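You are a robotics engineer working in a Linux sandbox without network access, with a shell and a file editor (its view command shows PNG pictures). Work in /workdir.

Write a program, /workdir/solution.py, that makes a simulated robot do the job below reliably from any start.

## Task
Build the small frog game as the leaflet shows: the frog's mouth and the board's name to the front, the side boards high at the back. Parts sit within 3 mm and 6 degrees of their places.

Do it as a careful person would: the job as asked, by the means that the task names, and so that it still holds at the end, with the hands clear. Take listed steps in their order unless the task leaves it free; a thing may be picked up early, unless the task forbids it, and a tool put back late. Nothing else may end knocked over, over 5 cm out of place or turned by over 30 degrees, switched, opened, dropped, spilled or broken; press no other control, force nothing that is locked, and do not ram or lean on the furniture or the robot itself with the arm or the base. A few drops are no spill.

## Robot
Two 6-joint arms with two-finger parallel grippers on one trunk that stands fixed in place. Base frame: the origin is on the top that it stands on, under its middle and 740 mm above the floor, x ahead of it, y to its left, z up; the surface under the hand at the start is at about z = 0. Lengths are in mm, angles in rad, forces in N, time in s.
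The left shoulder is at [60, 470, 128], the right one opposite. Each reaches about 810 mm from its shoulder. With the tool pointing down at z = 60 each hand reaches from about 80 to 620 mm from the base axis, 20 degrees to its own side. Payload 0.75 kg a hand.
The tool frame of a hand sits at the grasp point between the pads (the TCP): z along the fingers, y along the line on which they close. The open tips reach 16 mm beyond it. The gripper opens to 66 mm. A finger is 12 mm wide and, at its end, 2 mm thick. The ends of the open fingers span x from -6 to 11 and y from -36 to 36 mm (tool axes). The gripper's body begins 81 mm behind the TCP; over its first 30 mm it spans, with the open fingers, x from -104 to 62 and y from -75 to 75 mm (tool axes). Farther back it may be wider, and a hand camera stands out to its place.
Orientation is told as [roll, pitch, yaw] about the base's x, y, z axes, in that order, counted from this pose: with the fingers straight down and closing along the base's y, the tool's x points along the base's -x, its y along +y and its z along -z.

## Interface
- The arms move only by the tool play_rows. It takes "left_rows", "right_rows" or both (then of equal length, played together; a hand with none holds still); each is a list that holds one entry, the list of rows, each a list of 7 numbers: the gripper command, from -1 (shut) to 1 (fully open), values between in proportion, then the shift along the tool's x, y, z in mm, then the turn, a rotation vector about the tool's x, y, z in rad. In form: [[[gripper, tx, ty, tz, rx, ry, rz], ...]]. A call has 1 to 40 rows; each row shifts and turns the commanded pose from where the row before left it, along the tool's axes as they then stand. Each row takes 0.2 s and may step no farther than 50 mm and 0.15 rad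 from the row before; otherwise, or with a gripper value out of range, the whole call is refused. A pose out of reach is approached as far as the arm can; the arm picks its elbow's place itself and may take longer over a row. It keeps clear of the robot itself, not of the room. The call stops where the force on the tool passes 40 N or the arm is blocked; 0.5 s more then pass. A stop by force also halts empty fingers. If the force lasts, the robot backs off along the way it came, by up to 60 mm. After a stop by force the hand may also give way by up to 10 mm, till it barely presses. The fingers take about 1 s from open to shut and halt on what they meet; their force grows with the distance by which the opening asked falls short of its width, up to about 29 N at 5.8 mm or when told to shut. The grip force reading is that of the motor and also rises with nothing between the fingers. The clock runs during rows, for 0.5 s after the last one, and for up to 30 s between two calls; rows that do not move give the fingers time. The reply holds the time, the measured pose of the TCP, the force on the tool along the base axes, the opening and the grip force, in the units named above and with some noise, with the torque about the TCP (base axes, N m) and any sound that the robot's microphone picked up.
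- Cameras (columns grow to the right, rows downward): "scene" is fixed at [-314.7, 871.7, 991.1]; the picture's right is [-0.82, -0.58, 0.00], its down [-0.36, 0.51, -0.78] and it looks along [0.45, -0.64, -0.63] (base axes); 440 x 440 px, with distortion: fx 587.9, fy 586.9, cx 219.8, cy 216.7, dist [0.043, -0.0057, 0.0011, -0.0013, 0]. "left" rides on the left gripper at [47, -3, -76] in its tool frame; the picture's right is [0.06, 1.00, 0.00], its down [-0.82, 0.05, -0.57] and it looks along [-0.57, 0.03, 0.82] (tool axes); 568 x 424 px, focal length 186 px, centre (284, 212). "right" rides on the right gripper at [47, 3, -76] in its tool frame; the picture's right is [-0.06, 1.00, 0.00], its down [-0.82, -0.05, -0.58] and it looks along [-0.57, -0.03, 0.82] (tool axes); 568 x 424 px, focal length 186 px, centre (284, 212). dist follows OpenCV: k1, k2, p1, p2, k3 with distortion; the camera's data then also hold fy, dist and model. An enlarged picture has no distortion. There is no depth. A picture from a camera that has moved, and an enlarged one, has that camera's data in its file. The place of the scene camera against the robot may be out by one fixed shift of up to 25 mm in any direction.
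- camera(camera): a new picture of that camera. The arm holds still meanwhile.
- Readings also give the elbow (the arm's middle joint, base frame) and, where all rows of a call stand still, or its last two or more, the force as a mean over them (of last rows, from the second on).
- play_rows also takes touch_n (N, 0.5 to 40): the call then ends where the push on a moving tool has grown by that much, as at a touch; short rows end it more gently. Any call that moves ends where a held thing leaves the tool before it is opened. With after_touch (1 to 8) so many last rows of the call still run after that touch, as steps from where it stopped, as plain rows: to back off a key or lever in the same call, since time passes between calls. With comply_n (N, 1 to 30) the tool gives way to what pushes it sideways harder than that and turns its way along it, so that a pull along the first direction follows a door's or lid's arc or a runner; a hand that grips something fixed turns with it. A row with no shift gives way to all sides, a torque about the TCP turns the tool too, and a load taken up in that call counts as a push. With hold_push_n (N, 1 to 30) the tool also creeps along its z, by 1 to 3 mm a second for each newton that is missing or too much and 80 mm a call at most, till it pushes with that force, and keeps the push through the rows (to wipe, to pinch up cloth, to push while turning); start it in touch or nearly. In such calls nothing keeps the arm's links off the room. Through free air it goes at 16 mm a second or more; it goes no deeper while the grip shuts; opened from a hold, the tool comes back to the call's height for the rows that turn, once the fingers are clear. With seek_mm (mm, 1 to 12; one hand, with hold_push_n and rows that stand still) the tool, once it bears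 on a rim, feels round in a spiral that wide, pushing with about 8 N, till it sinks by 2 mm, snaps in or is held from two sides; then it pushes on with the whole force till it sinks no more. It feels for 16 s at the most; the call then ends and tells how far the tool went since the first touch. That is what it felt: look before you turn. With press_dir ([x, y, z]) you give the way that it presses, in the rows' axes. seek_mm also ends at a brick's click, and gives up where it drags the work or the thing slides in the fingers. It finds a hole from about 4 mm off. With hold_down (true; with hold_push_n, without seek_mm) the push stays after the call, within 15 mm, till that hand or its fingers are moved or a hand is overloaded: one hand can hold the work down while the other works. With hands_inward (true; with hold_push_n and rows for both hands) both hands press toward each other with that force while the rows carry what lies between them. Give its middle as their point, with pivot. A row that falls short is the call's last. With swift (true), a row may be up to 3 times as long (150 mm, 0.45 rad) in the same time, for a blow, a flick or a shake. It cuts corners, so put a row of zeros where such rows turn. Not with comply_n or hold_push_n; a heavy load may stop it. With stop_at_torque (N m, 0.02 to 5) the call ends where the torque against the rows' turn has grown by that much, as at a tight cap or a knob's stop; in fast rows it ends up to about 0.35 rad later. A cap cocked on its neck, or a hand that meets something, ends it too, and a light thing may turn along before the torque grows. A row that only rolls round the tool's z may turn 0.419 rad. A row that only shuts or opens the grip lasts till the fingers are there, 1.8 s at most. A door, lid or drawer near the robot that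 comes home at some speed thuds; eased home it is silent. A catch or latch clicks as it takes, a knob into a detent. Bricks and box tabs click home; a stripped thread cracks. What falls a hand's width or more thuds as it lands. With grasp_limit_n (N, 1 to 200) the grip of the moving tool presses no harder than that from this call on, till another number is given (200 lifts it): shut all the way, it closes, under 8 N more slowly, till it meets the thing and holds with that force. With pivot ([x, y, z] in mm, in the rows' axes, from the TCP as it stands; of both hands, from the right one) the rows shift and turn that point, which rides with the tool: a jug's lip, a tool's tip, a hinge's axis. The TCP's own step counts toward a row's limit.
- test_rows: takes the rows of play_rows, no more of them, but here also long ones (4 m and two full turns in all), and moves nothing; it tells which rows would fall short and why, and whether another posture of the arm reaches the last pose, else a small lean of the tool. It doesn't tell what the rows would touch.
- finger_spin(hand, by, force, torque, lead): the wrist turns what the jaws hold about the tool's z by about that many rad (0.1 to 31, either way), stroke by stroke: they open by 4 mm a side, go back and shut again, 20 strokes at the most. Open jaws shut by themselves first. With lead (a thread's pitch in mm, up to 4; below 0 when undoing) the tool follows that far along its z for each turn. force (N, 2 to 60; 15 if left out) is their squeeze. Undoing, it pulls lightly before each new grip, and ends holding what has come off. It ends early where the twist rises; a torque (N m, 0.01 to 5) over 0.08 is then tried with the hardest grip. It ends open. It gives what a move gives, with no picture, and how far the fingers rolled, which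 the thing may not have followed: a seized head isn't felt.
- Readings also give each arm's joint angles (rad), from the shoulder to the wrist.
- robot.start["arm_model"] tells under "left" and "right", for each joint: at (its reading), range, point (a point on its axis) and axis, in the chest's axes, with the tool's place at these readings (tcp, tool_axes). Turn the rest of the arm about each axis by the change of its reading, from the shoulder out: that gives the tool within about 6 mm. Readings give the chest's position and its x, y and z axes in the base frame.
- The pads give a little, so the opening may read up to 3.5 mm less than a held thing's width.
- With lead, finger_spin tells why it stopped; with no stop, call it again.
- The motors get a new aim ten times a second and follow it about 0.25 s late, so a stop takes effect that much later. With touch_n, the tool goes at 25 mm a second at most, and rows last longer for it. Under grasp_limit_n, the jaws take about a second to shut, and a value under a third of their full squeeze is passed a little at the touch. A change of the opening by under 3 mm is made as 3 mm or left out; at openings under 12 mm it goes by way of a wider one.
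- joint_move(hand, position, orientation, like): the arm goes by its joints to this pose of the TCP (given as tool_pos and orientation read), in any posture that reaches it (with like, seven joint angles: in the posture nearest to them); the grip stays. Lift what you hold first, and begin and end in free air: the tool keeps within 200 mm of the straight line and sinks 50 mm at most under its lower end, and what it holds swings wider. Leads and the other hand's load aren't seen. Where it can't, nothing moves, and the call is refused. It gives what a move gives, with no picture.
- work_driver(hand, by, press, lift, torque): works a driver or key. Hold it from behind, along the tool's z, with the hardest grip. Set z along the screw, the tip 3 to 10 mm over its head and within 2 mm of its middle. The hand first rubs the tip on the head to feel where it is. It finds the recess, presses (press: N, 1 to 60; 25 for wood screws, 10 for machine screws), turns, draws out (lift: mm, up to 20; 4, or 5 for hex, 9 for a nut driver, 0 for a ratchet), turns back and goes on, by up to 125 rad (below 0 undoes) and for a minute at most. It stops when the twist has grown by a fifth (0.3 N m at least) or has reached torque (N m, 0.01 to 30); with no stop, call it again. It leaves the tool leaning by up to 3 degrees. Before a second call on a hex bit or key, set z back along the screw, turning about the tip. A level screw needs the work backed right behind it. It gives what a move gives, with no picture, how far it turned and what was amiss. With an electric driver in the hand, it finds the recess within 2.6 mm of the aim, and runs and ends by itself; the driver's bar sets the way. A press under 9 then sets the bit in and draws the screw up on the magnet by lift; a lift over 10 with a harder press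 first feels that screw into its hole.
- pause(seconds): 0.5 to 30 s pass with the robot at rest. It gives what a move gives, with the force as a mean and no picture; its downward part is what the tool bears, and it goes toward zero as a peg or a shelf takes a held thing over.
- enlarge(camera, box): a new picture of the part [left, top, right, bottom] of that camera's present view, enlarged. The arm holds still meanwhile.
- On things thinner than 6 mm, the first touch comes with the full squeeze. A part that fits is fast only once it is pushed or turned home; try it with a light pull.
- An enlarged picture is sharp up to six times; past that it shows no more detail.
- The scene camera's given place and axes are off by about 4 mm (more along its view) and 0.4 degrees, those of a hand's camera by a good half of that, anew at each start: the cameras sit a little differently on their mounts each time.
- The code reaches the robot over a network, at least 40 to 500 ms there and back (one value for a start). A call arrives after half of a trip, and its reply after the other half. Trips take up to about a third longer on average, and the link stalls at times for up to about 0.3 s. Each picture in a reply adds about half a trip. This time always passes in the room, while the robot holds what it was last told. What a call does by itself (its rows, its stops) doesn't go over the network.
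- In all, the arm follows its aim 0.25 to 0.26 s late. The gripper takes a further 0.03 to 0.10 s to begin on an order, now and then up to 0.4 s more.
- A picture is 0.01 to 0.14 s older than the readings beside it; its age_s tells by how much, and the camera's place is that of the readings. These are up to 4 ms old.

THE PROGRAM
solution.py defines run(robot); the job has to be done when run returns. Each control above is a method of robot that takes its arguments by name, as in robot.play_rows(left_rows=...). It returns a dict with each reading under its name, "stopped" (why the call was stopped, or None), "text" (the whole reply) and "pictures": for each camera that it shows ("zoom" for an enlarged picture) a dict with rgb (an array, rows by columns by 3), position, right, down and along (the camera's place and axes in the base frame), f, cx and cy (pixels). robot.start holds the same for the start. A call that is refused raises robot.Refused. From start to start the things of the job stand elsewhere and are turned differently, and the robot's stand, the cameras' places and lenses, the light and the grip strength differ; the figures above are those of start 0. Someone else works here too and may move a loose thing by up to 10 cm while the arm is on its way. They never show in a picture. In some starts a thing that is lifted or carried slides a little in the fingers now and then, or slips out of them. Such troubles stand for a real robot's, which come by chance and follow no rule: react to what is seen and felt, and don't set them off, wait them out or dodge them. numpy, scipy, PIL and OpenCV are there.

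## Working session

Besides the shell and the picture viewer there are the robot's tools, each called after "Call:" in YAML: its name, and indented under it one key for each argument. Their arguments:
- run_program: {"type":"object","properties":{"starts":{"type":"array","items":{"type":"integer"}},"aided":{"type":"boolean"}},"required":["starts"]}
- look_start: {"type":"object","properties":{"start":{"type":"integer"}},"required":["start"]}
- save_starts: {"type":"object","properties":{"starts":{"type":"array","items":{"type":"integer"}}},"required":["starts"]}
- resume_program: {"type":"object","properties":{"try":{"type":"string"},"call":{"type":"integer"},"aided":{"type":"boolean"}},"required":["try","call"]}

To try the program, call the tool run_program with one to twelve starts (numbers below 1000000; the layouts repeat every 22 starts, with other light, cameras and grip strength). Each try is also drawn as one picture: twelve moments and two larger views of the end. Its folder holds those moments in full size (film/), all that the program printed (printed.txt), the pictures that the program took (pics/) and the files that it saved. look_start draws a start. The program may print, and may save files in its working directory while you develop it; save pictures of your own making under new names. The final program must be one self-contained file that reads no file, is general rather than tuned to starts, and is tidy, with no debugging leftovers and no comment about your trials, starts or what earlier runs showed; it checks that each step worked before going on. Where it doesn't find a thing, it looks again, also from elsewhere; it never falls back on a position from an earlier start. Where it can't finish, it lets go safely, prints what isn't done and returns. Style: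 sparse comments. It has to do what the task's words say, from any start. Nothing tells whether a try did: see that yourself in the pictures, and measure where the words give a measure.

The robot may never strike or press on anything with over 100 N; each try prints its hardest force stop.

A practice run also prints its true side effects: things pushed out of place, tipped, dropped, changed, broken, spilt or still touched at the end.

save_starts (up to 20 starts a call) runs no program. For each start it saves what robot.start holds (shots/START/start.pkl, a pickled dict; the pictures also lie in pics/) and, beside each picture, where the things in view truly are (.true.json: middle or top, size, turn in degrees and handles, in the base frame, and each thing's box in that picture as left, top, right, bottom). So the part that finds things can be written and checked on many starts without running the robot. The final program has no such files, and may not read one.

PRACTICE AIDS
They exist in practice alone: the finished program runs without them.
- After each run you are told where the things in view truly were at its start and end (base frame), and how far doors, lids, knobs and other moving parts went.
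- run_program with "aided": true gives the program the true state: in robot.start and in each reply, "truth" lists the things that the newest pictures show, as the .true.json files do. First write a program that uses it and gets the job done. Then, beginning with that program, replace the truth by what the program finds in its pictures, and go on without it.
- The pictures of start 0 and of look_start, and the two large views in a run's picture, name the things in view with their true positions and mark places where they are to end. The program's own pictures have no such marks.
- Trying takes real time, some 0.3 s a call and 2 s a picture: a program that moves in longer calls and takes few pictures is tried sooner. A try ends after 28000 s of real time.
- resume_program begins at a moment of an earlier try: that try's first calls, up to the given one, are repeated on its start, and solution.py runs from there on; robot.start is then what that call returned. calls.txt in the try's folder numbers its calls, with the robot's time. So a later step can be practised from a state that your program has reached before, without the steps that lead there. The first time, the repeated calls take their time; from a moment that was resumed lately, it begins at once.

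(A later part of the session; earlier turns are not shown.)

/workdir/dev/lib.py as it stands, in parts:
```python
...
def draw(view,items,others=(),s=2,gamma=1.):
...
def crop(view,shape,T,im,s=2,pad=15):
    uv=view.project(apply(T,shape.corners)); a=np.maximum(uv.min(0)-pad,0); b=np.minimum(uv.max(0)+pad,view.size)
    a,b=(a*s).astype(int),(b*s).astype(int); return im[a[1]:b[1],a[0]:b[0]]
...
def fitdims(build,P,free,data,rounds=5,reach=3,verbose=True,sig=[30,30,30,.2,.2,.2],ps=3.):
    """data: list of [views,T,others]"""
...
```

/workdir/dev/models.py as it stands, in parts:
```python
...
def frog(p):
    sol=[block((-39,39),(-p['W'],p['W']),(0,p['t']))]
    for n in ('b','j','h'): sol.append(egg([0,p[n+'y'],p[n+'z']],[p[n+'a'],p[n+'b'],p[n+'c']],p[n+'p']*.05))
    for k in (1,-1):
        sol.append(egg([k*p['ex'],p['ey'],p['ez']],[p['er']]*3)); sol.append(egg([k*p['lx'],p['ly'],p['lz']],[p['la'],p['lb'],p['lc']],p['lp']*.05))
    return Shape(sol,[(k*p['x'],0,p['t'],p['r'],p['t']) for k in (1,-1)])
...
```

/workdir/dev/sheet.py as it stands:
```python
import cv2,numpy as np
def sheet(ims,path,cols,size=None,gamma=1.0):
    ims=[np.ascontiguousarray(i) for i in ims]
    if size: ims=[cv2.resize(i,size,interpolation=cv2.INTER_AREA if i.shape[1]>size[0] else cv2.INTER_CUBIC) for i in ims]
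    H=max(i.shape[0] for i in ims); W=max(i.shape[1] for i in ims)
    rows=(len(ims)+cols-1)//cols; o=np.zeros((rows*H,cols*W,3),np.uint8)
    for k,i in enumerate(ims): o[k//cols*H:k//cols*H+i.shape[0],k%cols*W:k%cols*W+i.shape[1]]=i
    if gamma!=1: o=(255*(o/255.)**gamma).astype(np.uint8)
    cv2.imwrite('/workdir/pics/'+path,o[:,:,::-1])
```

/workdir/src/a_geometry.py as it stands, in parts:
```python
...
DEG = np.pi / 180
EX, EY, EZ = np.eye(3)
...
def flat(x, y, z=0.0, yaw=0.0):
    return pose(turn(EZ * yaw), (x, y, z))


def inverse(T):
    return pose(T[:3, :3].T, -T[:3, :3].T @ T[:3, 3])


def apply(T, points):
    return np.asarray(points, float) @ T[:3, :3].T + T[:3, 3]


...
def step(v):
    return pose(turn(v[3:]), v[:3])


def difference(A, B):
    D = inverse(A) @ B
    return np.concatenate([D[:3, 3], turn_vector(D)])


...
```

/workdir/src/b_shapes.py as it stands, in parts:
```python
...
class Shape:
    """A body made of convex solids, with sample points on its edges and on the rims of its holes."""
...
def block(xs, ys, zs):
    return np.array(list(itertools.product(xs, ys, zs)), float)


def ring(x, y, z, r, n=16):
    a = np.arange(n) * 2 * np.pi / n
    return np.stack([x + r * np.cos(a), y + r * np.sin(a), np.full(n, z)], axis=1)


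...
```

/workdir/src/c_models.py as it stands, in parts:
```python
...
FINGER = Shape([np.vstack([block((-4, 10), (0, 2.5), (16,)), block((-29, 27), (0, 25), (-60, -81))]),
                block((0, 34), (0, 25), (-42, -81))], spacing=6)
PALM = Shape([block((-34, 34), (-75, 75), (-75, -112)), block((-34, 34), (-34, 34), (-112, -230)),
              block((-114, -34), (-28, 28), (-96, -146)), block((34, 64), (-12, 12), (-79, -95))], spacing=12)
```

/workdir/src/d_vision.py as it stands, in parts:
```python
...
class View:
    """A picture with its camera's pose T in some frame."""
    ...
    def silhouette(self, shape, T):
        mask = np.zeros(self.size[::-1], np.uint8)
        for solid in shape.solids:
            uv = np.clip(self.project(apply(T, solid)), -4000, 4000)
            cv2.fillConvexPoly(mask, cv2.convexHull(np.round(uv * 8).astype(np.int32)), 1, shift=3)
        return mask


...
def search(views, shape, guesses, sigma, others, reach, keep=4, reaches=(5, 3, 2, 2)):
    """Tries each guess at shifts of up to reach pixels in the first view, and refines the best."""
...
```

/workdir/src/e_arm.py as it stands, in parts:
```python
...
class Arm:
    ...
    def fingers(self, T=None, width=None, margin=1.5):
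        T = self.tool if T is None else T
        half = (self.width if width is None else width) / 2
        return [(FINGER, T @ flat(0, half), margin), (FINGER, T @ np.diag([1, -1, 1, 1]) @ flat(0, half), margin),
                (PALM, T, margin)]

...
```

View /workdir/pics/a.png

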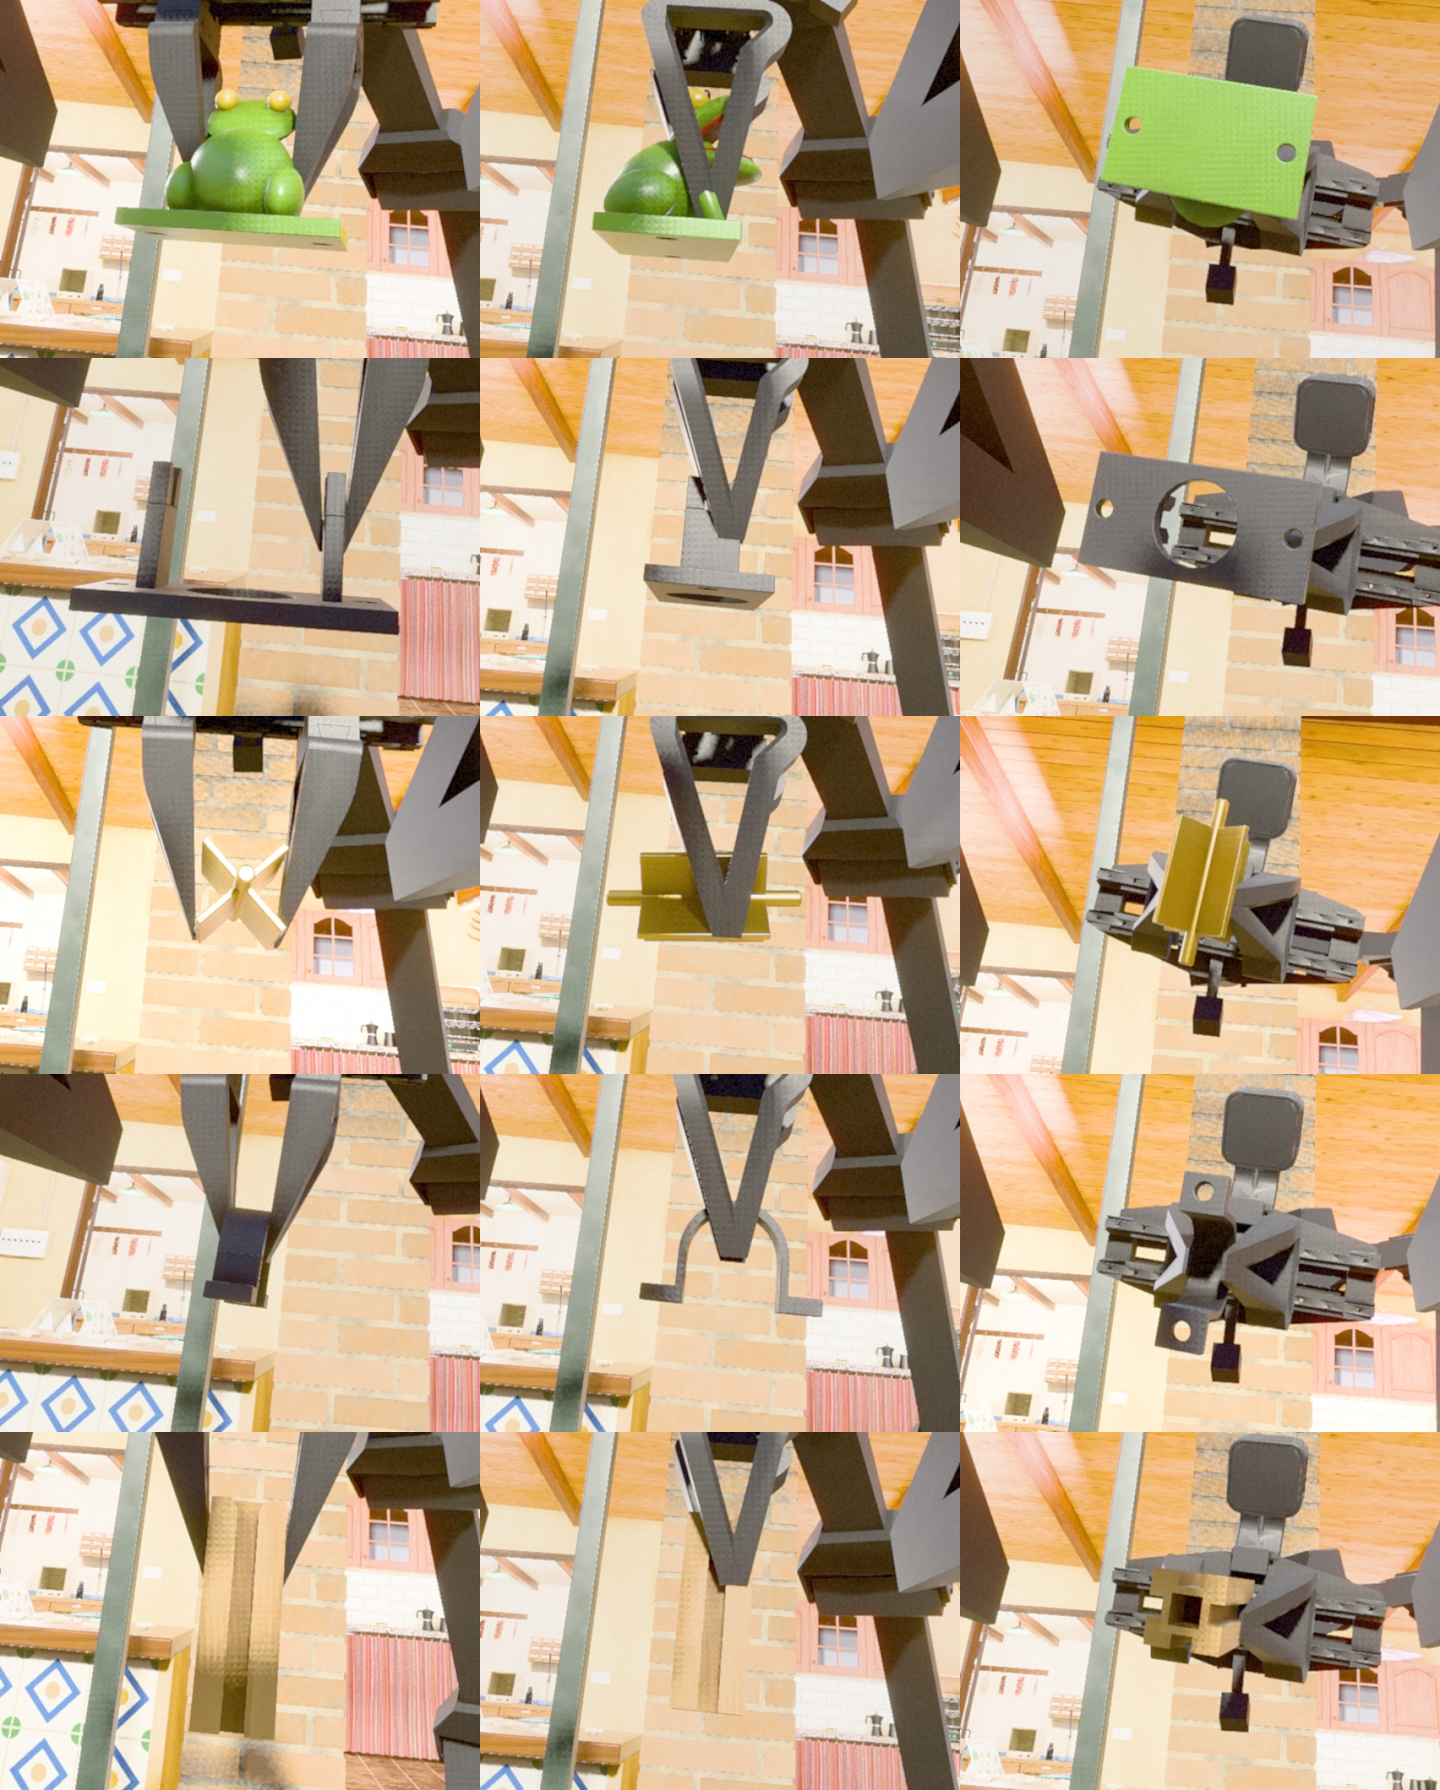

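```bash
cd /workdir && python - <<'EOF'
s=open('src/c_models.py').read()
s=s.replace(", block((34, 64), (-12, 12), (-79, -95))], spacing=12)",", block((34, 64), (-12, 12), (-82, -95))], spacing=12)")
open('src/c_models.py','w').write(s)
s=open('src/e_arm.py').read()
s=s.replace("""        return [(FINGER, T @ flat(0, half), margin), (FINGER, T @ np.diag([1, -1, 1, 1]) @ flat(0, half), margin),
                (PALM, T, margin)]""","""        return [(FINGER, T @ np.diag([1, s, 1, 1]) @ flat(0, half), margin) for s in (1, -1)] + [(PALM, T, 0)]""")
open('src/e_arm.py','w').write(s)
EOF
cat >> dev/lib.py <<'EOF'
def logview(l):
    v=View(dict(rgb=l['rgb'],f=l['f'],cx=l['centre'][0]+.5,cy=l['centre'][1]+.5,right=EX,down=EY,along=EZ,position=[0,0,0]),l['T']); return v
def fingers_at(T,w,m=1.5): return [(FINGER, T @ np.diag([1, s, 1, 1]) @ flat(0, w/2), m) for s in (1, -1)] + [(PALM, T, 0)]
def outline(im,view,shape,T,s=2,col=(255,255,0)):
    m=cv2.resize(view.silhouette(shape,T),None,fx=s,fy=s,interpolation=cv2.INTER_NEAREST)
    cv2.drawContours(im,cv2.findContours(m,cv2.RETR_LIST,cv2.CHAIN_APPROX_NONE)[0],-1,col,1)
def load(n,run):
    from PIL import Image
    j=json.load(open(f'/workdir/runs/{run}/pics/{n}.json')); j['rgb']=np.array(Image.open(f'/workdir/runs/{run}/pics/{n}.png').convert('RGB')); return j
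EOF
cat > /tmp/g.py <<'EOF'
import sys; sys.path.insert(0,'dev')
from lib import *
LOG=pickle.load(open('runs/008_start0/log.pkl','rb'))
ims=[]
for i in (9,15,21,27,33,39,38,42,40):
    l=LOG[i]; v=logview(l); im=cv2.resize((255*(v.rgb/255.)**.6).astype(np.uint8),None,fx=1,fy=1)
    for S,T,m in fingers_at(l['tool'],l['width'])[:2]: outline(im,v,S,T,1)
    ims.append(im)
sheet(ims,'a.png',3)
EOF
python /tmp/g.py
```

```text
(no output)
```

View /workdir/pics/a.png

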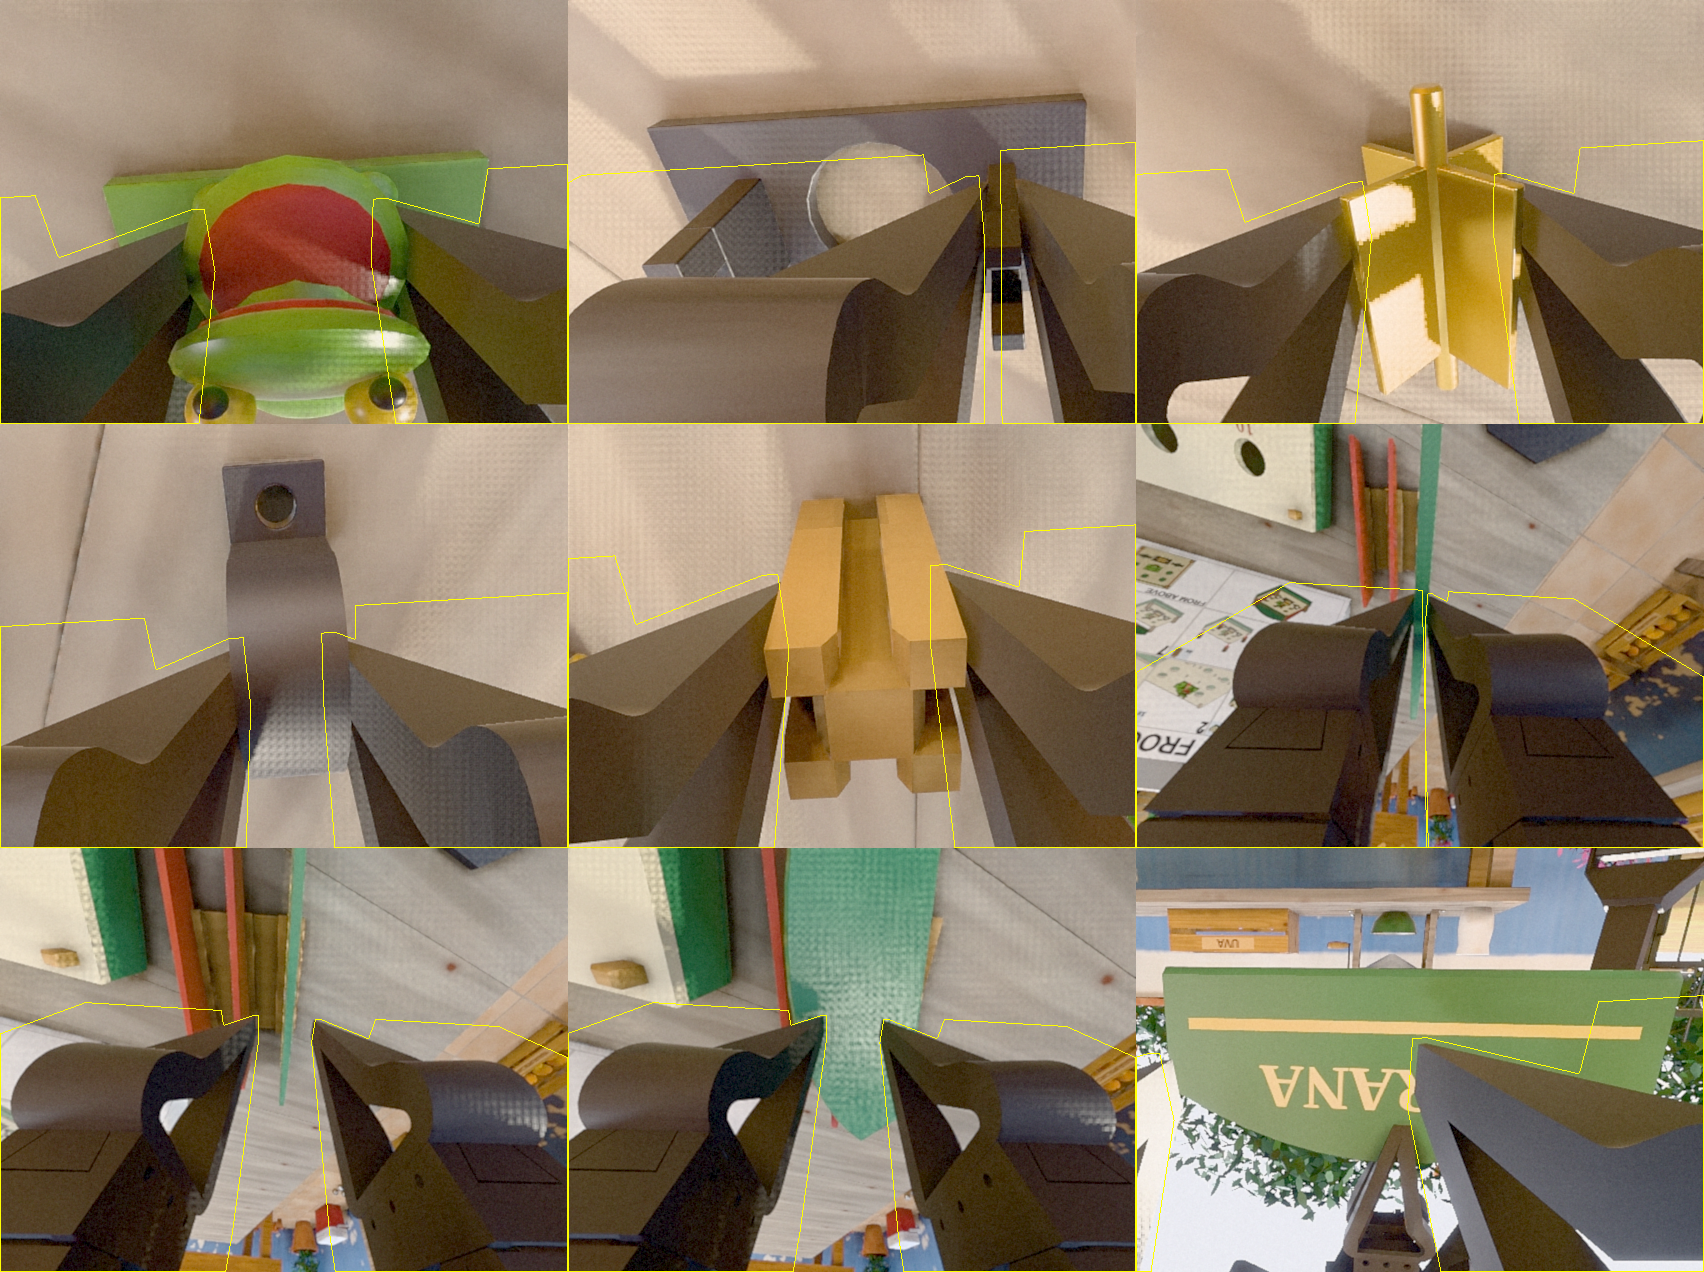

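```bash
cd /workdir
cat > /tmp/g.py <<'EOF'
import sys; sys.path.insert(0,'dev')
from lib import *
ALL={}
for s in range(20):
    st=pickle.load(open(f'shots/{s}/start.pkl','rb')); th={}
    for f in glob.glob(f'shots/{s}/**/*.true.json',recursive=True):
        j=json.load(open(f)); j=j['things'] if isinstance(j,dict) else j
        for t in j: th[(t['name'],tuple(np.round(t['centre'])))]=t
    ALL[s]=list(th.values()); g=lambda n:[(*np.round(t['centre'][:2]).astype(int).tolist(),round(t['yaw'])) for t in ALL[s] if n in t['name']]
    print(s,len(th),'box',g('game box'),'leaf',g('leaflet'),'hold',g('holder'),'nm',[a[2] for a in g('name')],'sd',[a[2] for a in g('side')],np.round(st['left_tool_pos']).astype(int),np.round(st['right_tool_pos']).astype(int))
pickle.dump(ALL,open('dev/truth.pkl','wb'))
print([t for t in ALL[0] if 'leaflet' in t['name']])
from PIL import Image
sheet([np.array(Image.open(glob.glob(f'shots/{s}/**/*scene.png',recursive=True)[0]).convert('RGB')) for s in range(20)],'a.png',5,size=(330,330))
EOF
python /tmp/g.py
```

```text
0 15 box [(247, 73, -83)] leaf [(591, 104, -85)] hold [(328, 353, -70)] nm [20] sd [20, 20] [287  14 239] [ 334 -250  242]
1 15 box [(325, 11, -88)] leaf [(611, 69, -85)] hold [(281, 316, -89)] nm [1] sd [1, 1] [340  94 239] [ 338 -246  240]
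2 15 box [(347, 50, -91)] leaf [(652, 120, -87)] hold [(287, 366, -105)] nm [-15] sd [-15, -15] [278  82 289] [ 396 -468  281]
3 15 box [(273, 43, -85)] leaf [(556, 7, -92)] hold [(234, 308, -90)] nm [0] sd [0, 0] [287  30 239] [ 304 -288  340]
4 15 box [(278, 29, -176)] leaf [(624, -29, -79)] hold [(389, 307, -93)] nm [-3] sd [-3, -3] [287  19 239] [ 394 -405  242]
5 14 box [(301, -15, -91)] leaf [] hold [(191, 269, -80)] nm [10] sd [10, 10] [395 468 202] [ 265 -325  329]
6 15 box [(265, -6, 17)] leaf [(605, 47, -82)] hold [(341, 307, -82)] nm [8] sd [8, 8] [342  88 261] [ 377 -310  242]
7 15 box [(353, 24, -87)] leaf [(645, 102, -91)] hold [(283, 315, -83)] nm [7] sd [7, 7] [286  32 238] [ 374 -362  280]
8 15 box [(357, 25, -92)] leaf [(645, 108, -89)] hold [(284, 305, -110)] nm [-20] sd [-20, -20] [284  50 270] [ 322 -266  270]
9 15 box [(358, -19, -92)] leaf [(636, 15, -83)] hold [(351, 301, -117)] nm [-27] sd [-27, -27] [287  22 239] [ 331 -255  241]
10 15 box [(333, 31, -92)] leaf [(651, 45, -91)] hold [(321, 296, -109)] nm [-19] sd [-19, -19] [281  69 264] [ 314 -161  240]
11 15 box [(350, 27, -89)] leaf [(619, 65, -94)] hold [(294, 305, -93)] nm [-3] sd [-3, -3] [287  15 238] [ 349 -229  240]
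12 15 box [(315, 30, -87)] leaf [(619, 80, -81)] hold [(252, 311, -85)] nm [5] sd [5, 5] [281  67 281] [ 343 -302  299]
13 15 box [(355, 11, -92)] leaf [(619, -37, -89)] hold [(358, 304, -99)] nm [-9] sd [-9, -9] [350  51 238] [ 388 -300  241]
14 15 box [(318, 60, 87)] leaf [(637, 156, -97)] hold [(362, 350, -88)] nm [2] sd [2, 2] [344  76 240] [ 272 -227  306]
15 15 box [(345, -36, -93)] leaf [(654, 40, -85)] hold [(260, 228, -99)] nm [-9] sd [-9, -9] [350  46 238] [ 395 -471  229]
16 15 box [(306, 82, -5)] leaf [(605, 65, -90)] hold [(334, 347, -109)] nm [-19] sd [-19, -19] [327 133 273] [ 346 -233  242]
17 15 box [(327, 29, -172)] leaf [(639, 51, -89)] hold [(345, 312, -91)] nm [-1] sd [-1, -1] [340  91 240] [ 280 -216  309]
18 15 box [(343, 7, -86)] leaf [(655, -1, -92)] hold [(340, 286, -92)] nm [-2] sd [-2, -2] [287  19 238] [ 302 -290  331]
19 15 box [(226, 53, 3)] leaf [(595, 49, -94)] hold [(365, 328, -117)] nm [-27] sd [-27, -27] [286  33 239] [ 369 -296  242]
[{'name': 'frog game leaflet', 'centre': [591.0, 104.0, 133.0], 'size': [420.0, 193.0, 265.0], 'yaw': -85.0, 'tilt': 0, 'foot_top_z': [0.0, 265.0], 'box': [198, 224, 444, 424]}]
```

View /workdir/pics/a.png

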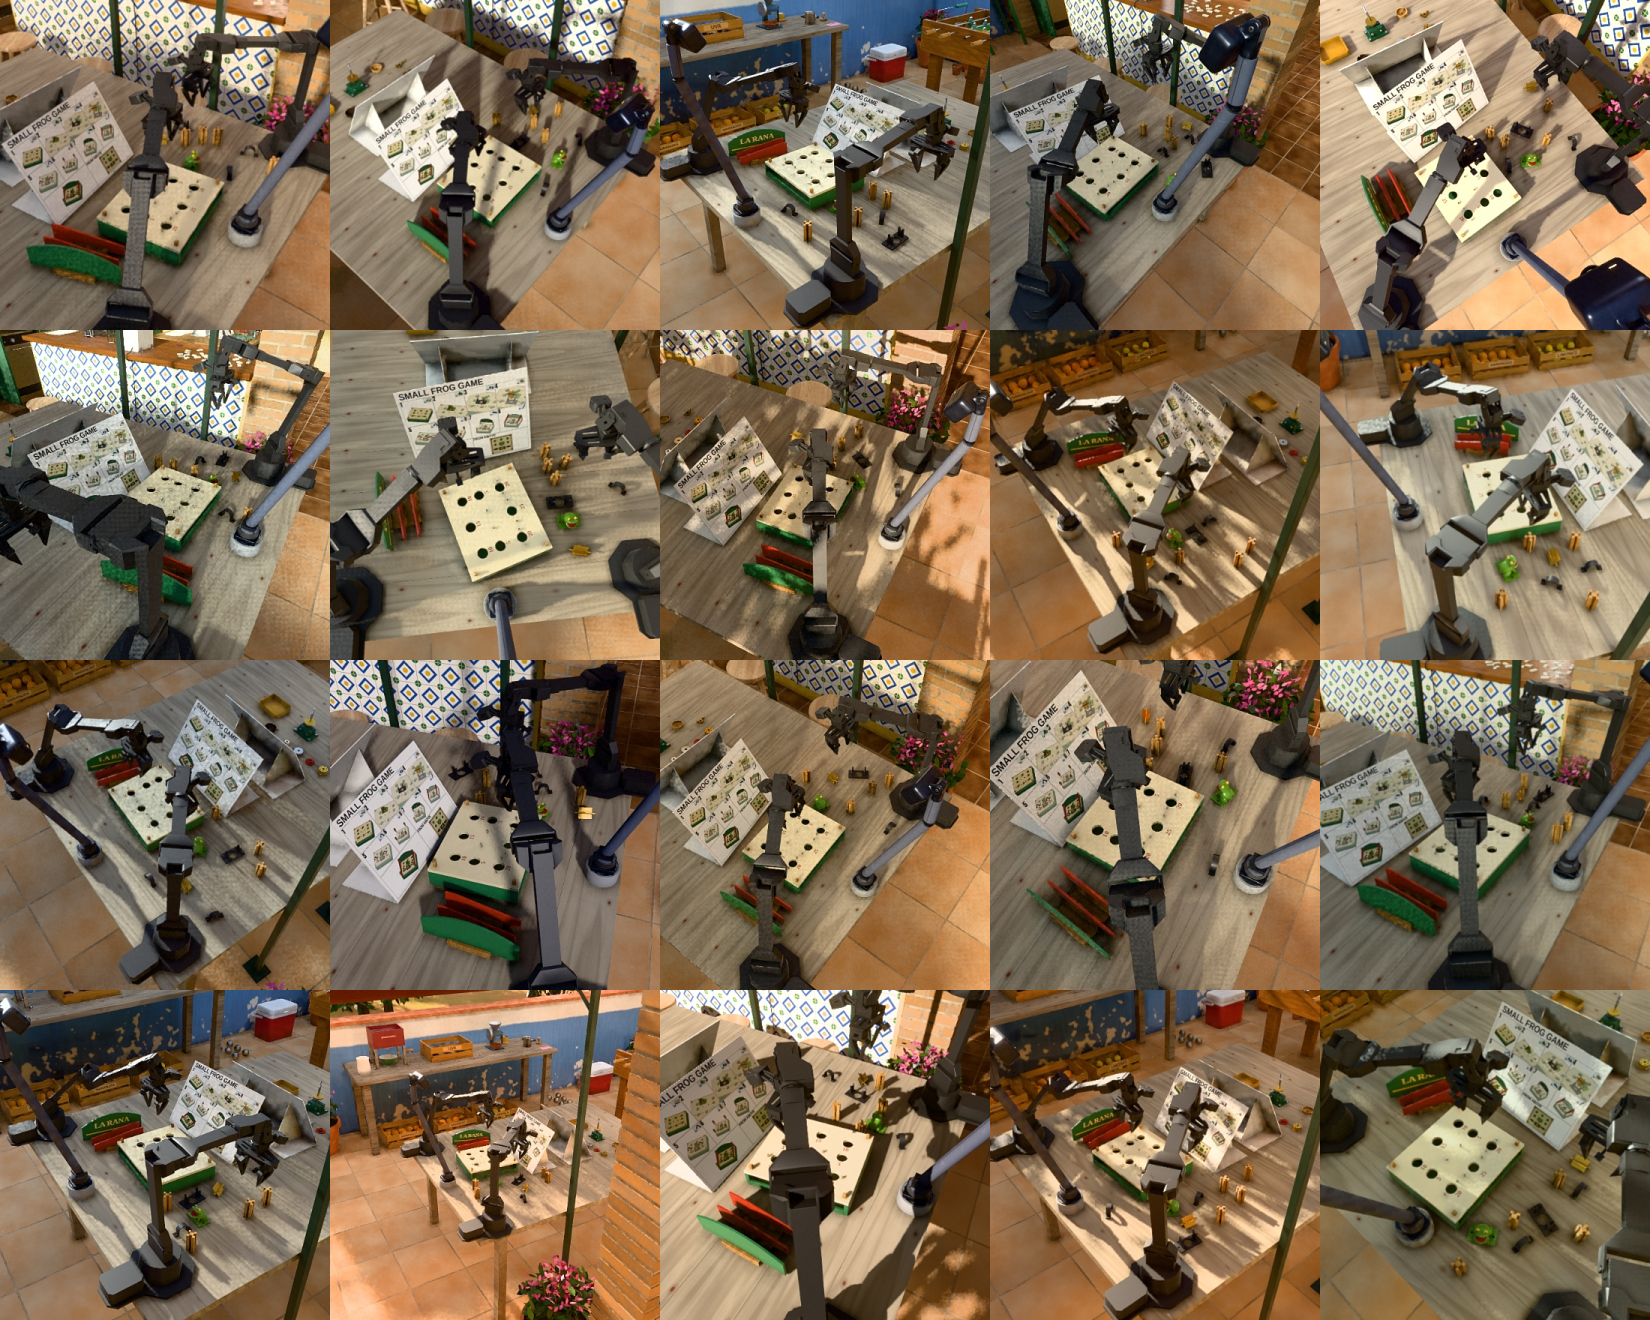

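```bash
cd /workdir && cat > /tmp/g.py <<'EOF'
import sys; sys.path.insert(0,'dev')
from lib import *
ALL=pickle.load(open('dev/truth.pkl','rb'))
LOG=pickle.load(open('runs/008_start0/log.pkl','rb'))
def tr(s,n):
    t=[t for t in ALL[s] if n in t['name']][0]; return flat(*t['centre'][:2],t['foot_top_z'][0],t['yaw']*DEG)
POLE=Shape([np.vstack([ring(0,0,z,45) for z in (0,35)]),np.vstack([ring(0,0,z,32) for z in (35,75)]),np.vstack([ring(0,0,70,18),ring(-200,0,570,18)])])
LEAF=Shape([np.array([(x,y,z) for x in (-210,210) for y,z in ((-96,0),(38,265),(96,0))])])
BASE=Shape([np.vstack([ring(0,0,z,95) for z in (0,20)]),np.vstack([ring(0,0,z,55) for z in (0,170)])])
def wire(im,v,S,T,s):
    for sol in S.solids: outline(im,v,Shape([sol],spacing=50),T,s)
ims=[]
for i in (1,2,3,5,6,7):
    v=logview(LOG[i]); im=(255*(v.rgb/255.)**.7).astype(np.uint8)
    for S,T in ((POLE,np.eye(4)),(LEAF,tr(0,'leaflet')),(BASE,flat(60,470)),(BASE,flat(60,-470))):
        if (apply(inverse(v.T)@T,S.corners)[:,2]>0).all(): wire(im,v,S,T,1)
        elif S is POLE:
            for sol in S.solids[:2]+[np.vstack([ring(0,0,70,18),ring(-60,0,220,18)])]:
                if (apply(inverse(v.T),sol)[:,2]>0).all(): outline(im,v,Shape([sol],spacing=50),T,1)
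    ims.append(im)
for s in (2,15,8):
    st=pickle.load(open(f'shots/{s}/start.pkl','rb')); v=View(st['pictures']['scene']); im=v.rgb.copy()
    for S,T in ((POLE,np.eye(4)),(LEAF,tr(s,'leaflet')),(BASE,flat(60,470)),(BASE,flat(60,-470))): wire(im,v,S,T,1)
    ims.append(im)
sheet(ims,'a.png',3)
EOF
python /tmp/g.py
```

```text
(no output)
```

View /workdir/pics/a.png

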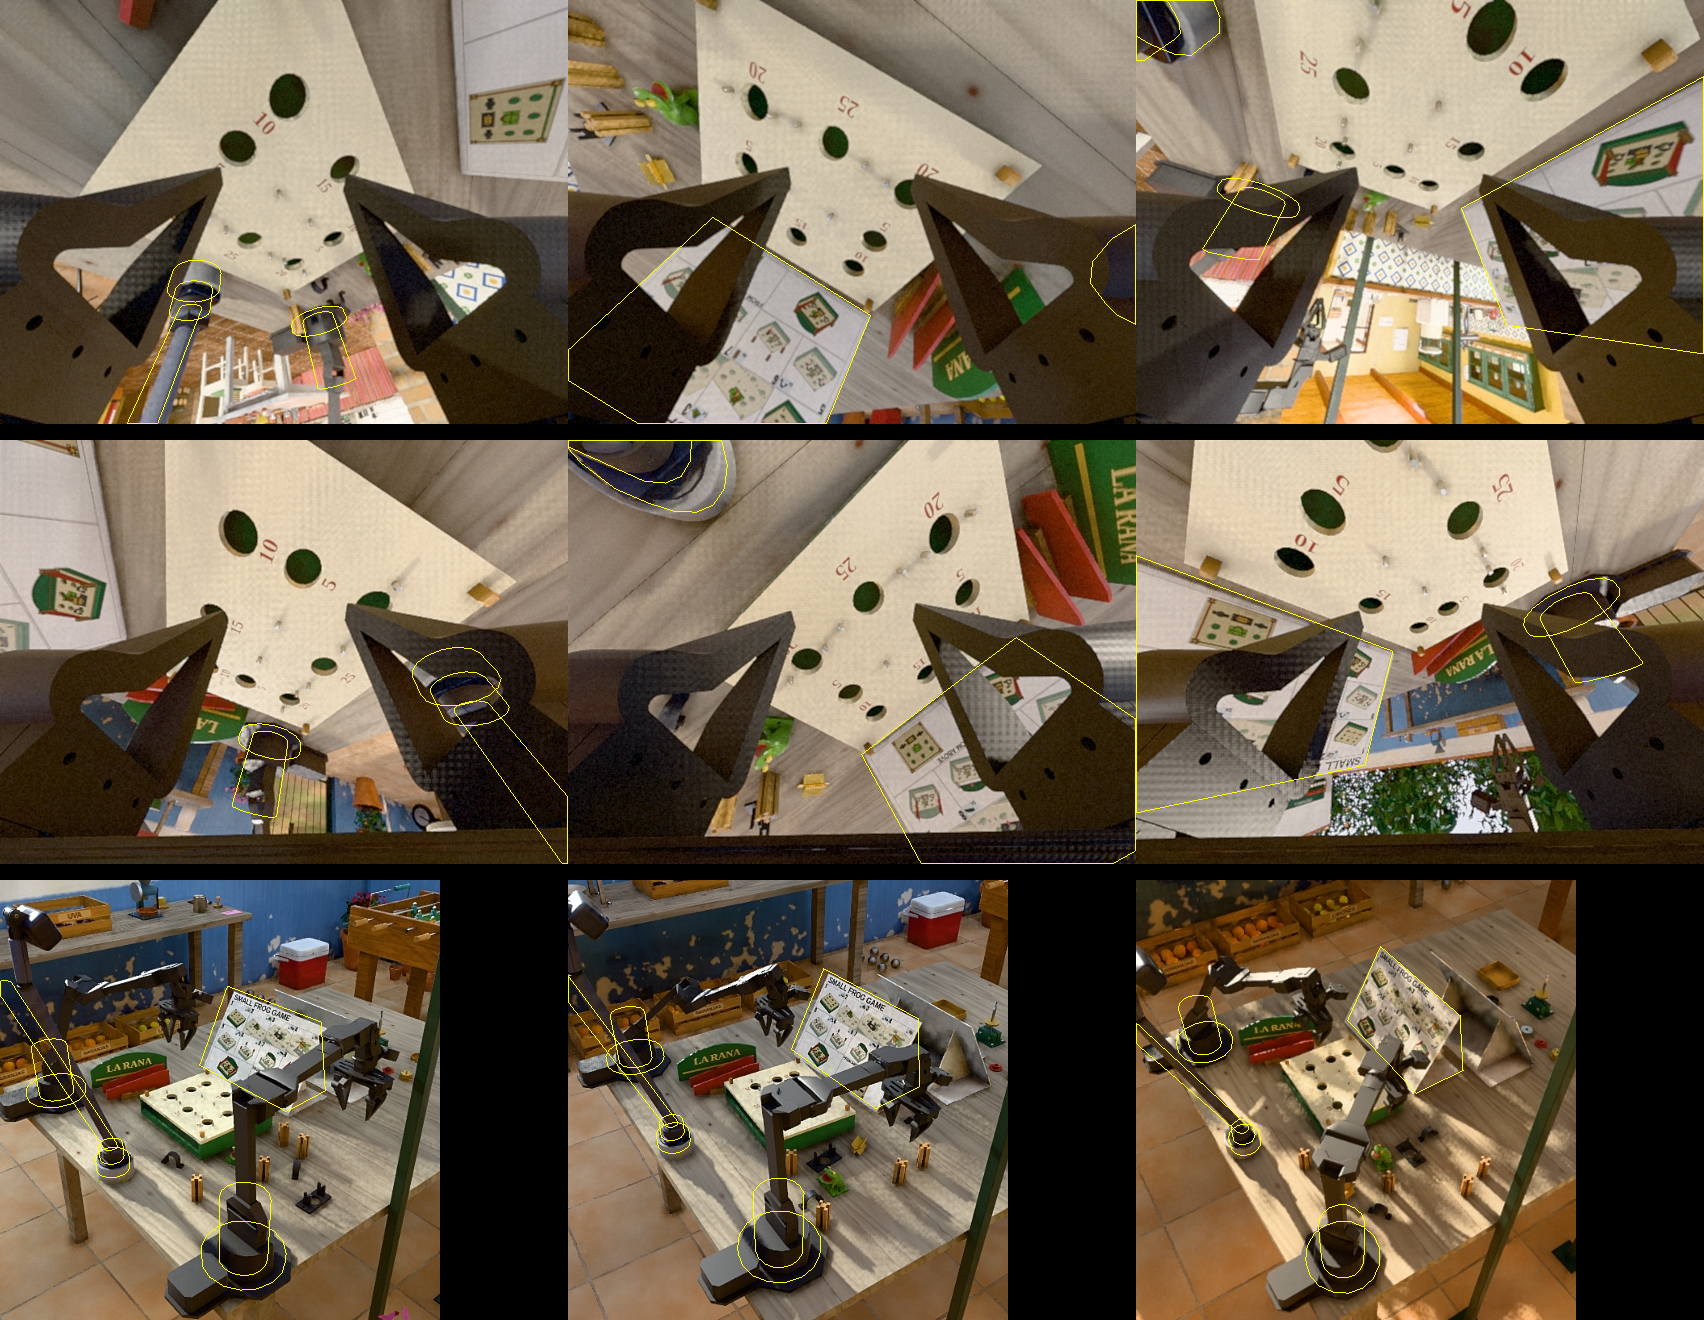

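```bash
cd /workdir && cat > /tmp/g.py <<'EOF'
import sys; sys.path.insert(0,'dev')
from lib import *
exec(open('dev/models.py').read())
LOG=pickle.load(open('runs/008_start0/log.pkl','rb'))
V=pickle.load(open('runs/005_start6/views.pkl','rb')); print([t for t,_,_ in V])
P=dict(W=24,t=5,x=31,r=3.45,by=6,bz=20,ba=20.5,bb=18.6,bc=16,bp=0,jy=-17,jz=28,ja=17.7,jb=17,jc=6,jp=-2,hy=-10,hz=44,ha=18.2,hb=17,hc=6,hp=-12,ex=11.5,ey=-11,ez=54,er=6,lx=18,ly=10.8,lz=14.6,la=6.3,lb=14,lc=10.6,lp=-8)
S=frog(P); data=[]
for i in (8,9,10,11,12,13):
    l=LOG[i]; v=logview(l); T=l['fit']@flat(0,5); oth=fingers_at(l['tool'],l['width'],2)+(fingers_at(l['other'],l['ow'],2)[:2] if 'other' in l else [])
    f=search([v],S,[T@step([0,0,0,a,0,b]) for a in (-.08,0,.08) for b in (-.05,0,.05)],[10,10,10,.1,.1,.1],oth,50,8,(8,6,4,3,2)); print(i,f.share,f.count,difference(T,f.T)); data.append([[v],f.T,oth])
free=[k for k in P if k not in('W','t','x','r','bp')]
S=fitdims(frog,P,free,data,4,6,ps=1.5); S=fitdims(frog,P,free,data,4,3,ps=1.5)
ims=[crop(d[0][0],S,d[1],draw(d[0][0],[(S,d[1])],d[2],gamma=.7)) for d in data]
sheet([cv2.resize(i,None,fx=520/max(i.shape),fy=520/max(i.shape),interpolation=cv2.INTER_AREA) for i in ims],'a.png',3)
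EOF
python /tmp/g.py
```

```text
['box', 'boxpart', 'boxpart', 'boxpart', 'boxpart', 'boxpart', 'boxpart', 'wooden board holder', 'leaf', 'leaf', 'grooved corner post', 'grooved corner post', 'grooved corner post', 'grooved corner post', 'green iron frog', 'green iron frog', 'green iron frog', 'green iron frog', 'black mill stand', 'black mill stand', 'black mill stand', 'black mill stand', 'brass paddle wheel', 'brass paddle wheel', 'brass paddle wheel', 'brass paddle wheel', 'black iron bridge', 'black iron bridge', 'black iron bridge', 'black iron bridge', 'boards', 'boards', 'boards', 'boards']
8 0.7128633 328 [-0.37  2.62  0.6   0.01  0.    0.04]
9 0.61303735 144 [-3.12  6.73  6.09  0.    0.02  0.02]
10 0.621727 143 [-2.95  7.58  4.95 -0.    0.02  0.01]
11 0.58200395 246 [-1.15 12.64  1.88 -0.01  0.    0.03]
12 0.6394714 139 [-0.44  9.27  0.59 -0.02  0.01 -0.01]
13 0.98802394 167 [-0.7   9.31  2.86  0.02  0.01  0.  ]
share [0.61 0.66 0.99] by=5.02(0.33) bz=21.21(0.16) ba=19.79(0.15) bb=18.65(0.34) bc=16.46(0.17) jy=-17.51(0.27) jz=29.25(0.32) ja=17.70(0.09) jb=16.41(0.28) jc=4.30(0.35) jp=-0.29(0.50) hy=-9.15(0.19) hz=44.23(0.20) ha=18.37(0.08) hb=18.03(0.19) hc=4.90(0.09) hp=-11.73(0.12) ex=11.57(0.05) ey=-10.51(0.25) ez=54.73(0.20) er=6.01(0.03) lx=17.90(0.08) ly=11.13(0.11) lz=14.16(0.13) la=6.80(0.09) lb=14.09(0.14) lc=10.07(0.13) lp=-8.04(0.41)
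share [0.65 0.76 0.99] by=4.02(0.57) bz=21.90(0.19) ba=19.85(0.19) bb=19.30(0.61) bc=16.88(0.20) jy=-17.72(0.31) jz=29.77(0.36) ja=17.40(0.10) jb=16.42(0.32) jc=4.71(0.38) jp=-0.07(0.56) hy=-9.50(0.23) hz=44.99(0.25) ha=18.10(0.10) hb=18.43(0.24) hc=4.31(0.09) hp=-11.63(0.14) ex=11.39(0.06) ey=-10.73(0.28) ez=54.99(0.25) er=5.96(0.04) lx=17.96(0.09) ly=11.00(0.12) lz=14.31(0.15) la=6.71(0.10) lb=14.14(0.15) lc=10.15(0.16) lp=-7.98(0.47)
```

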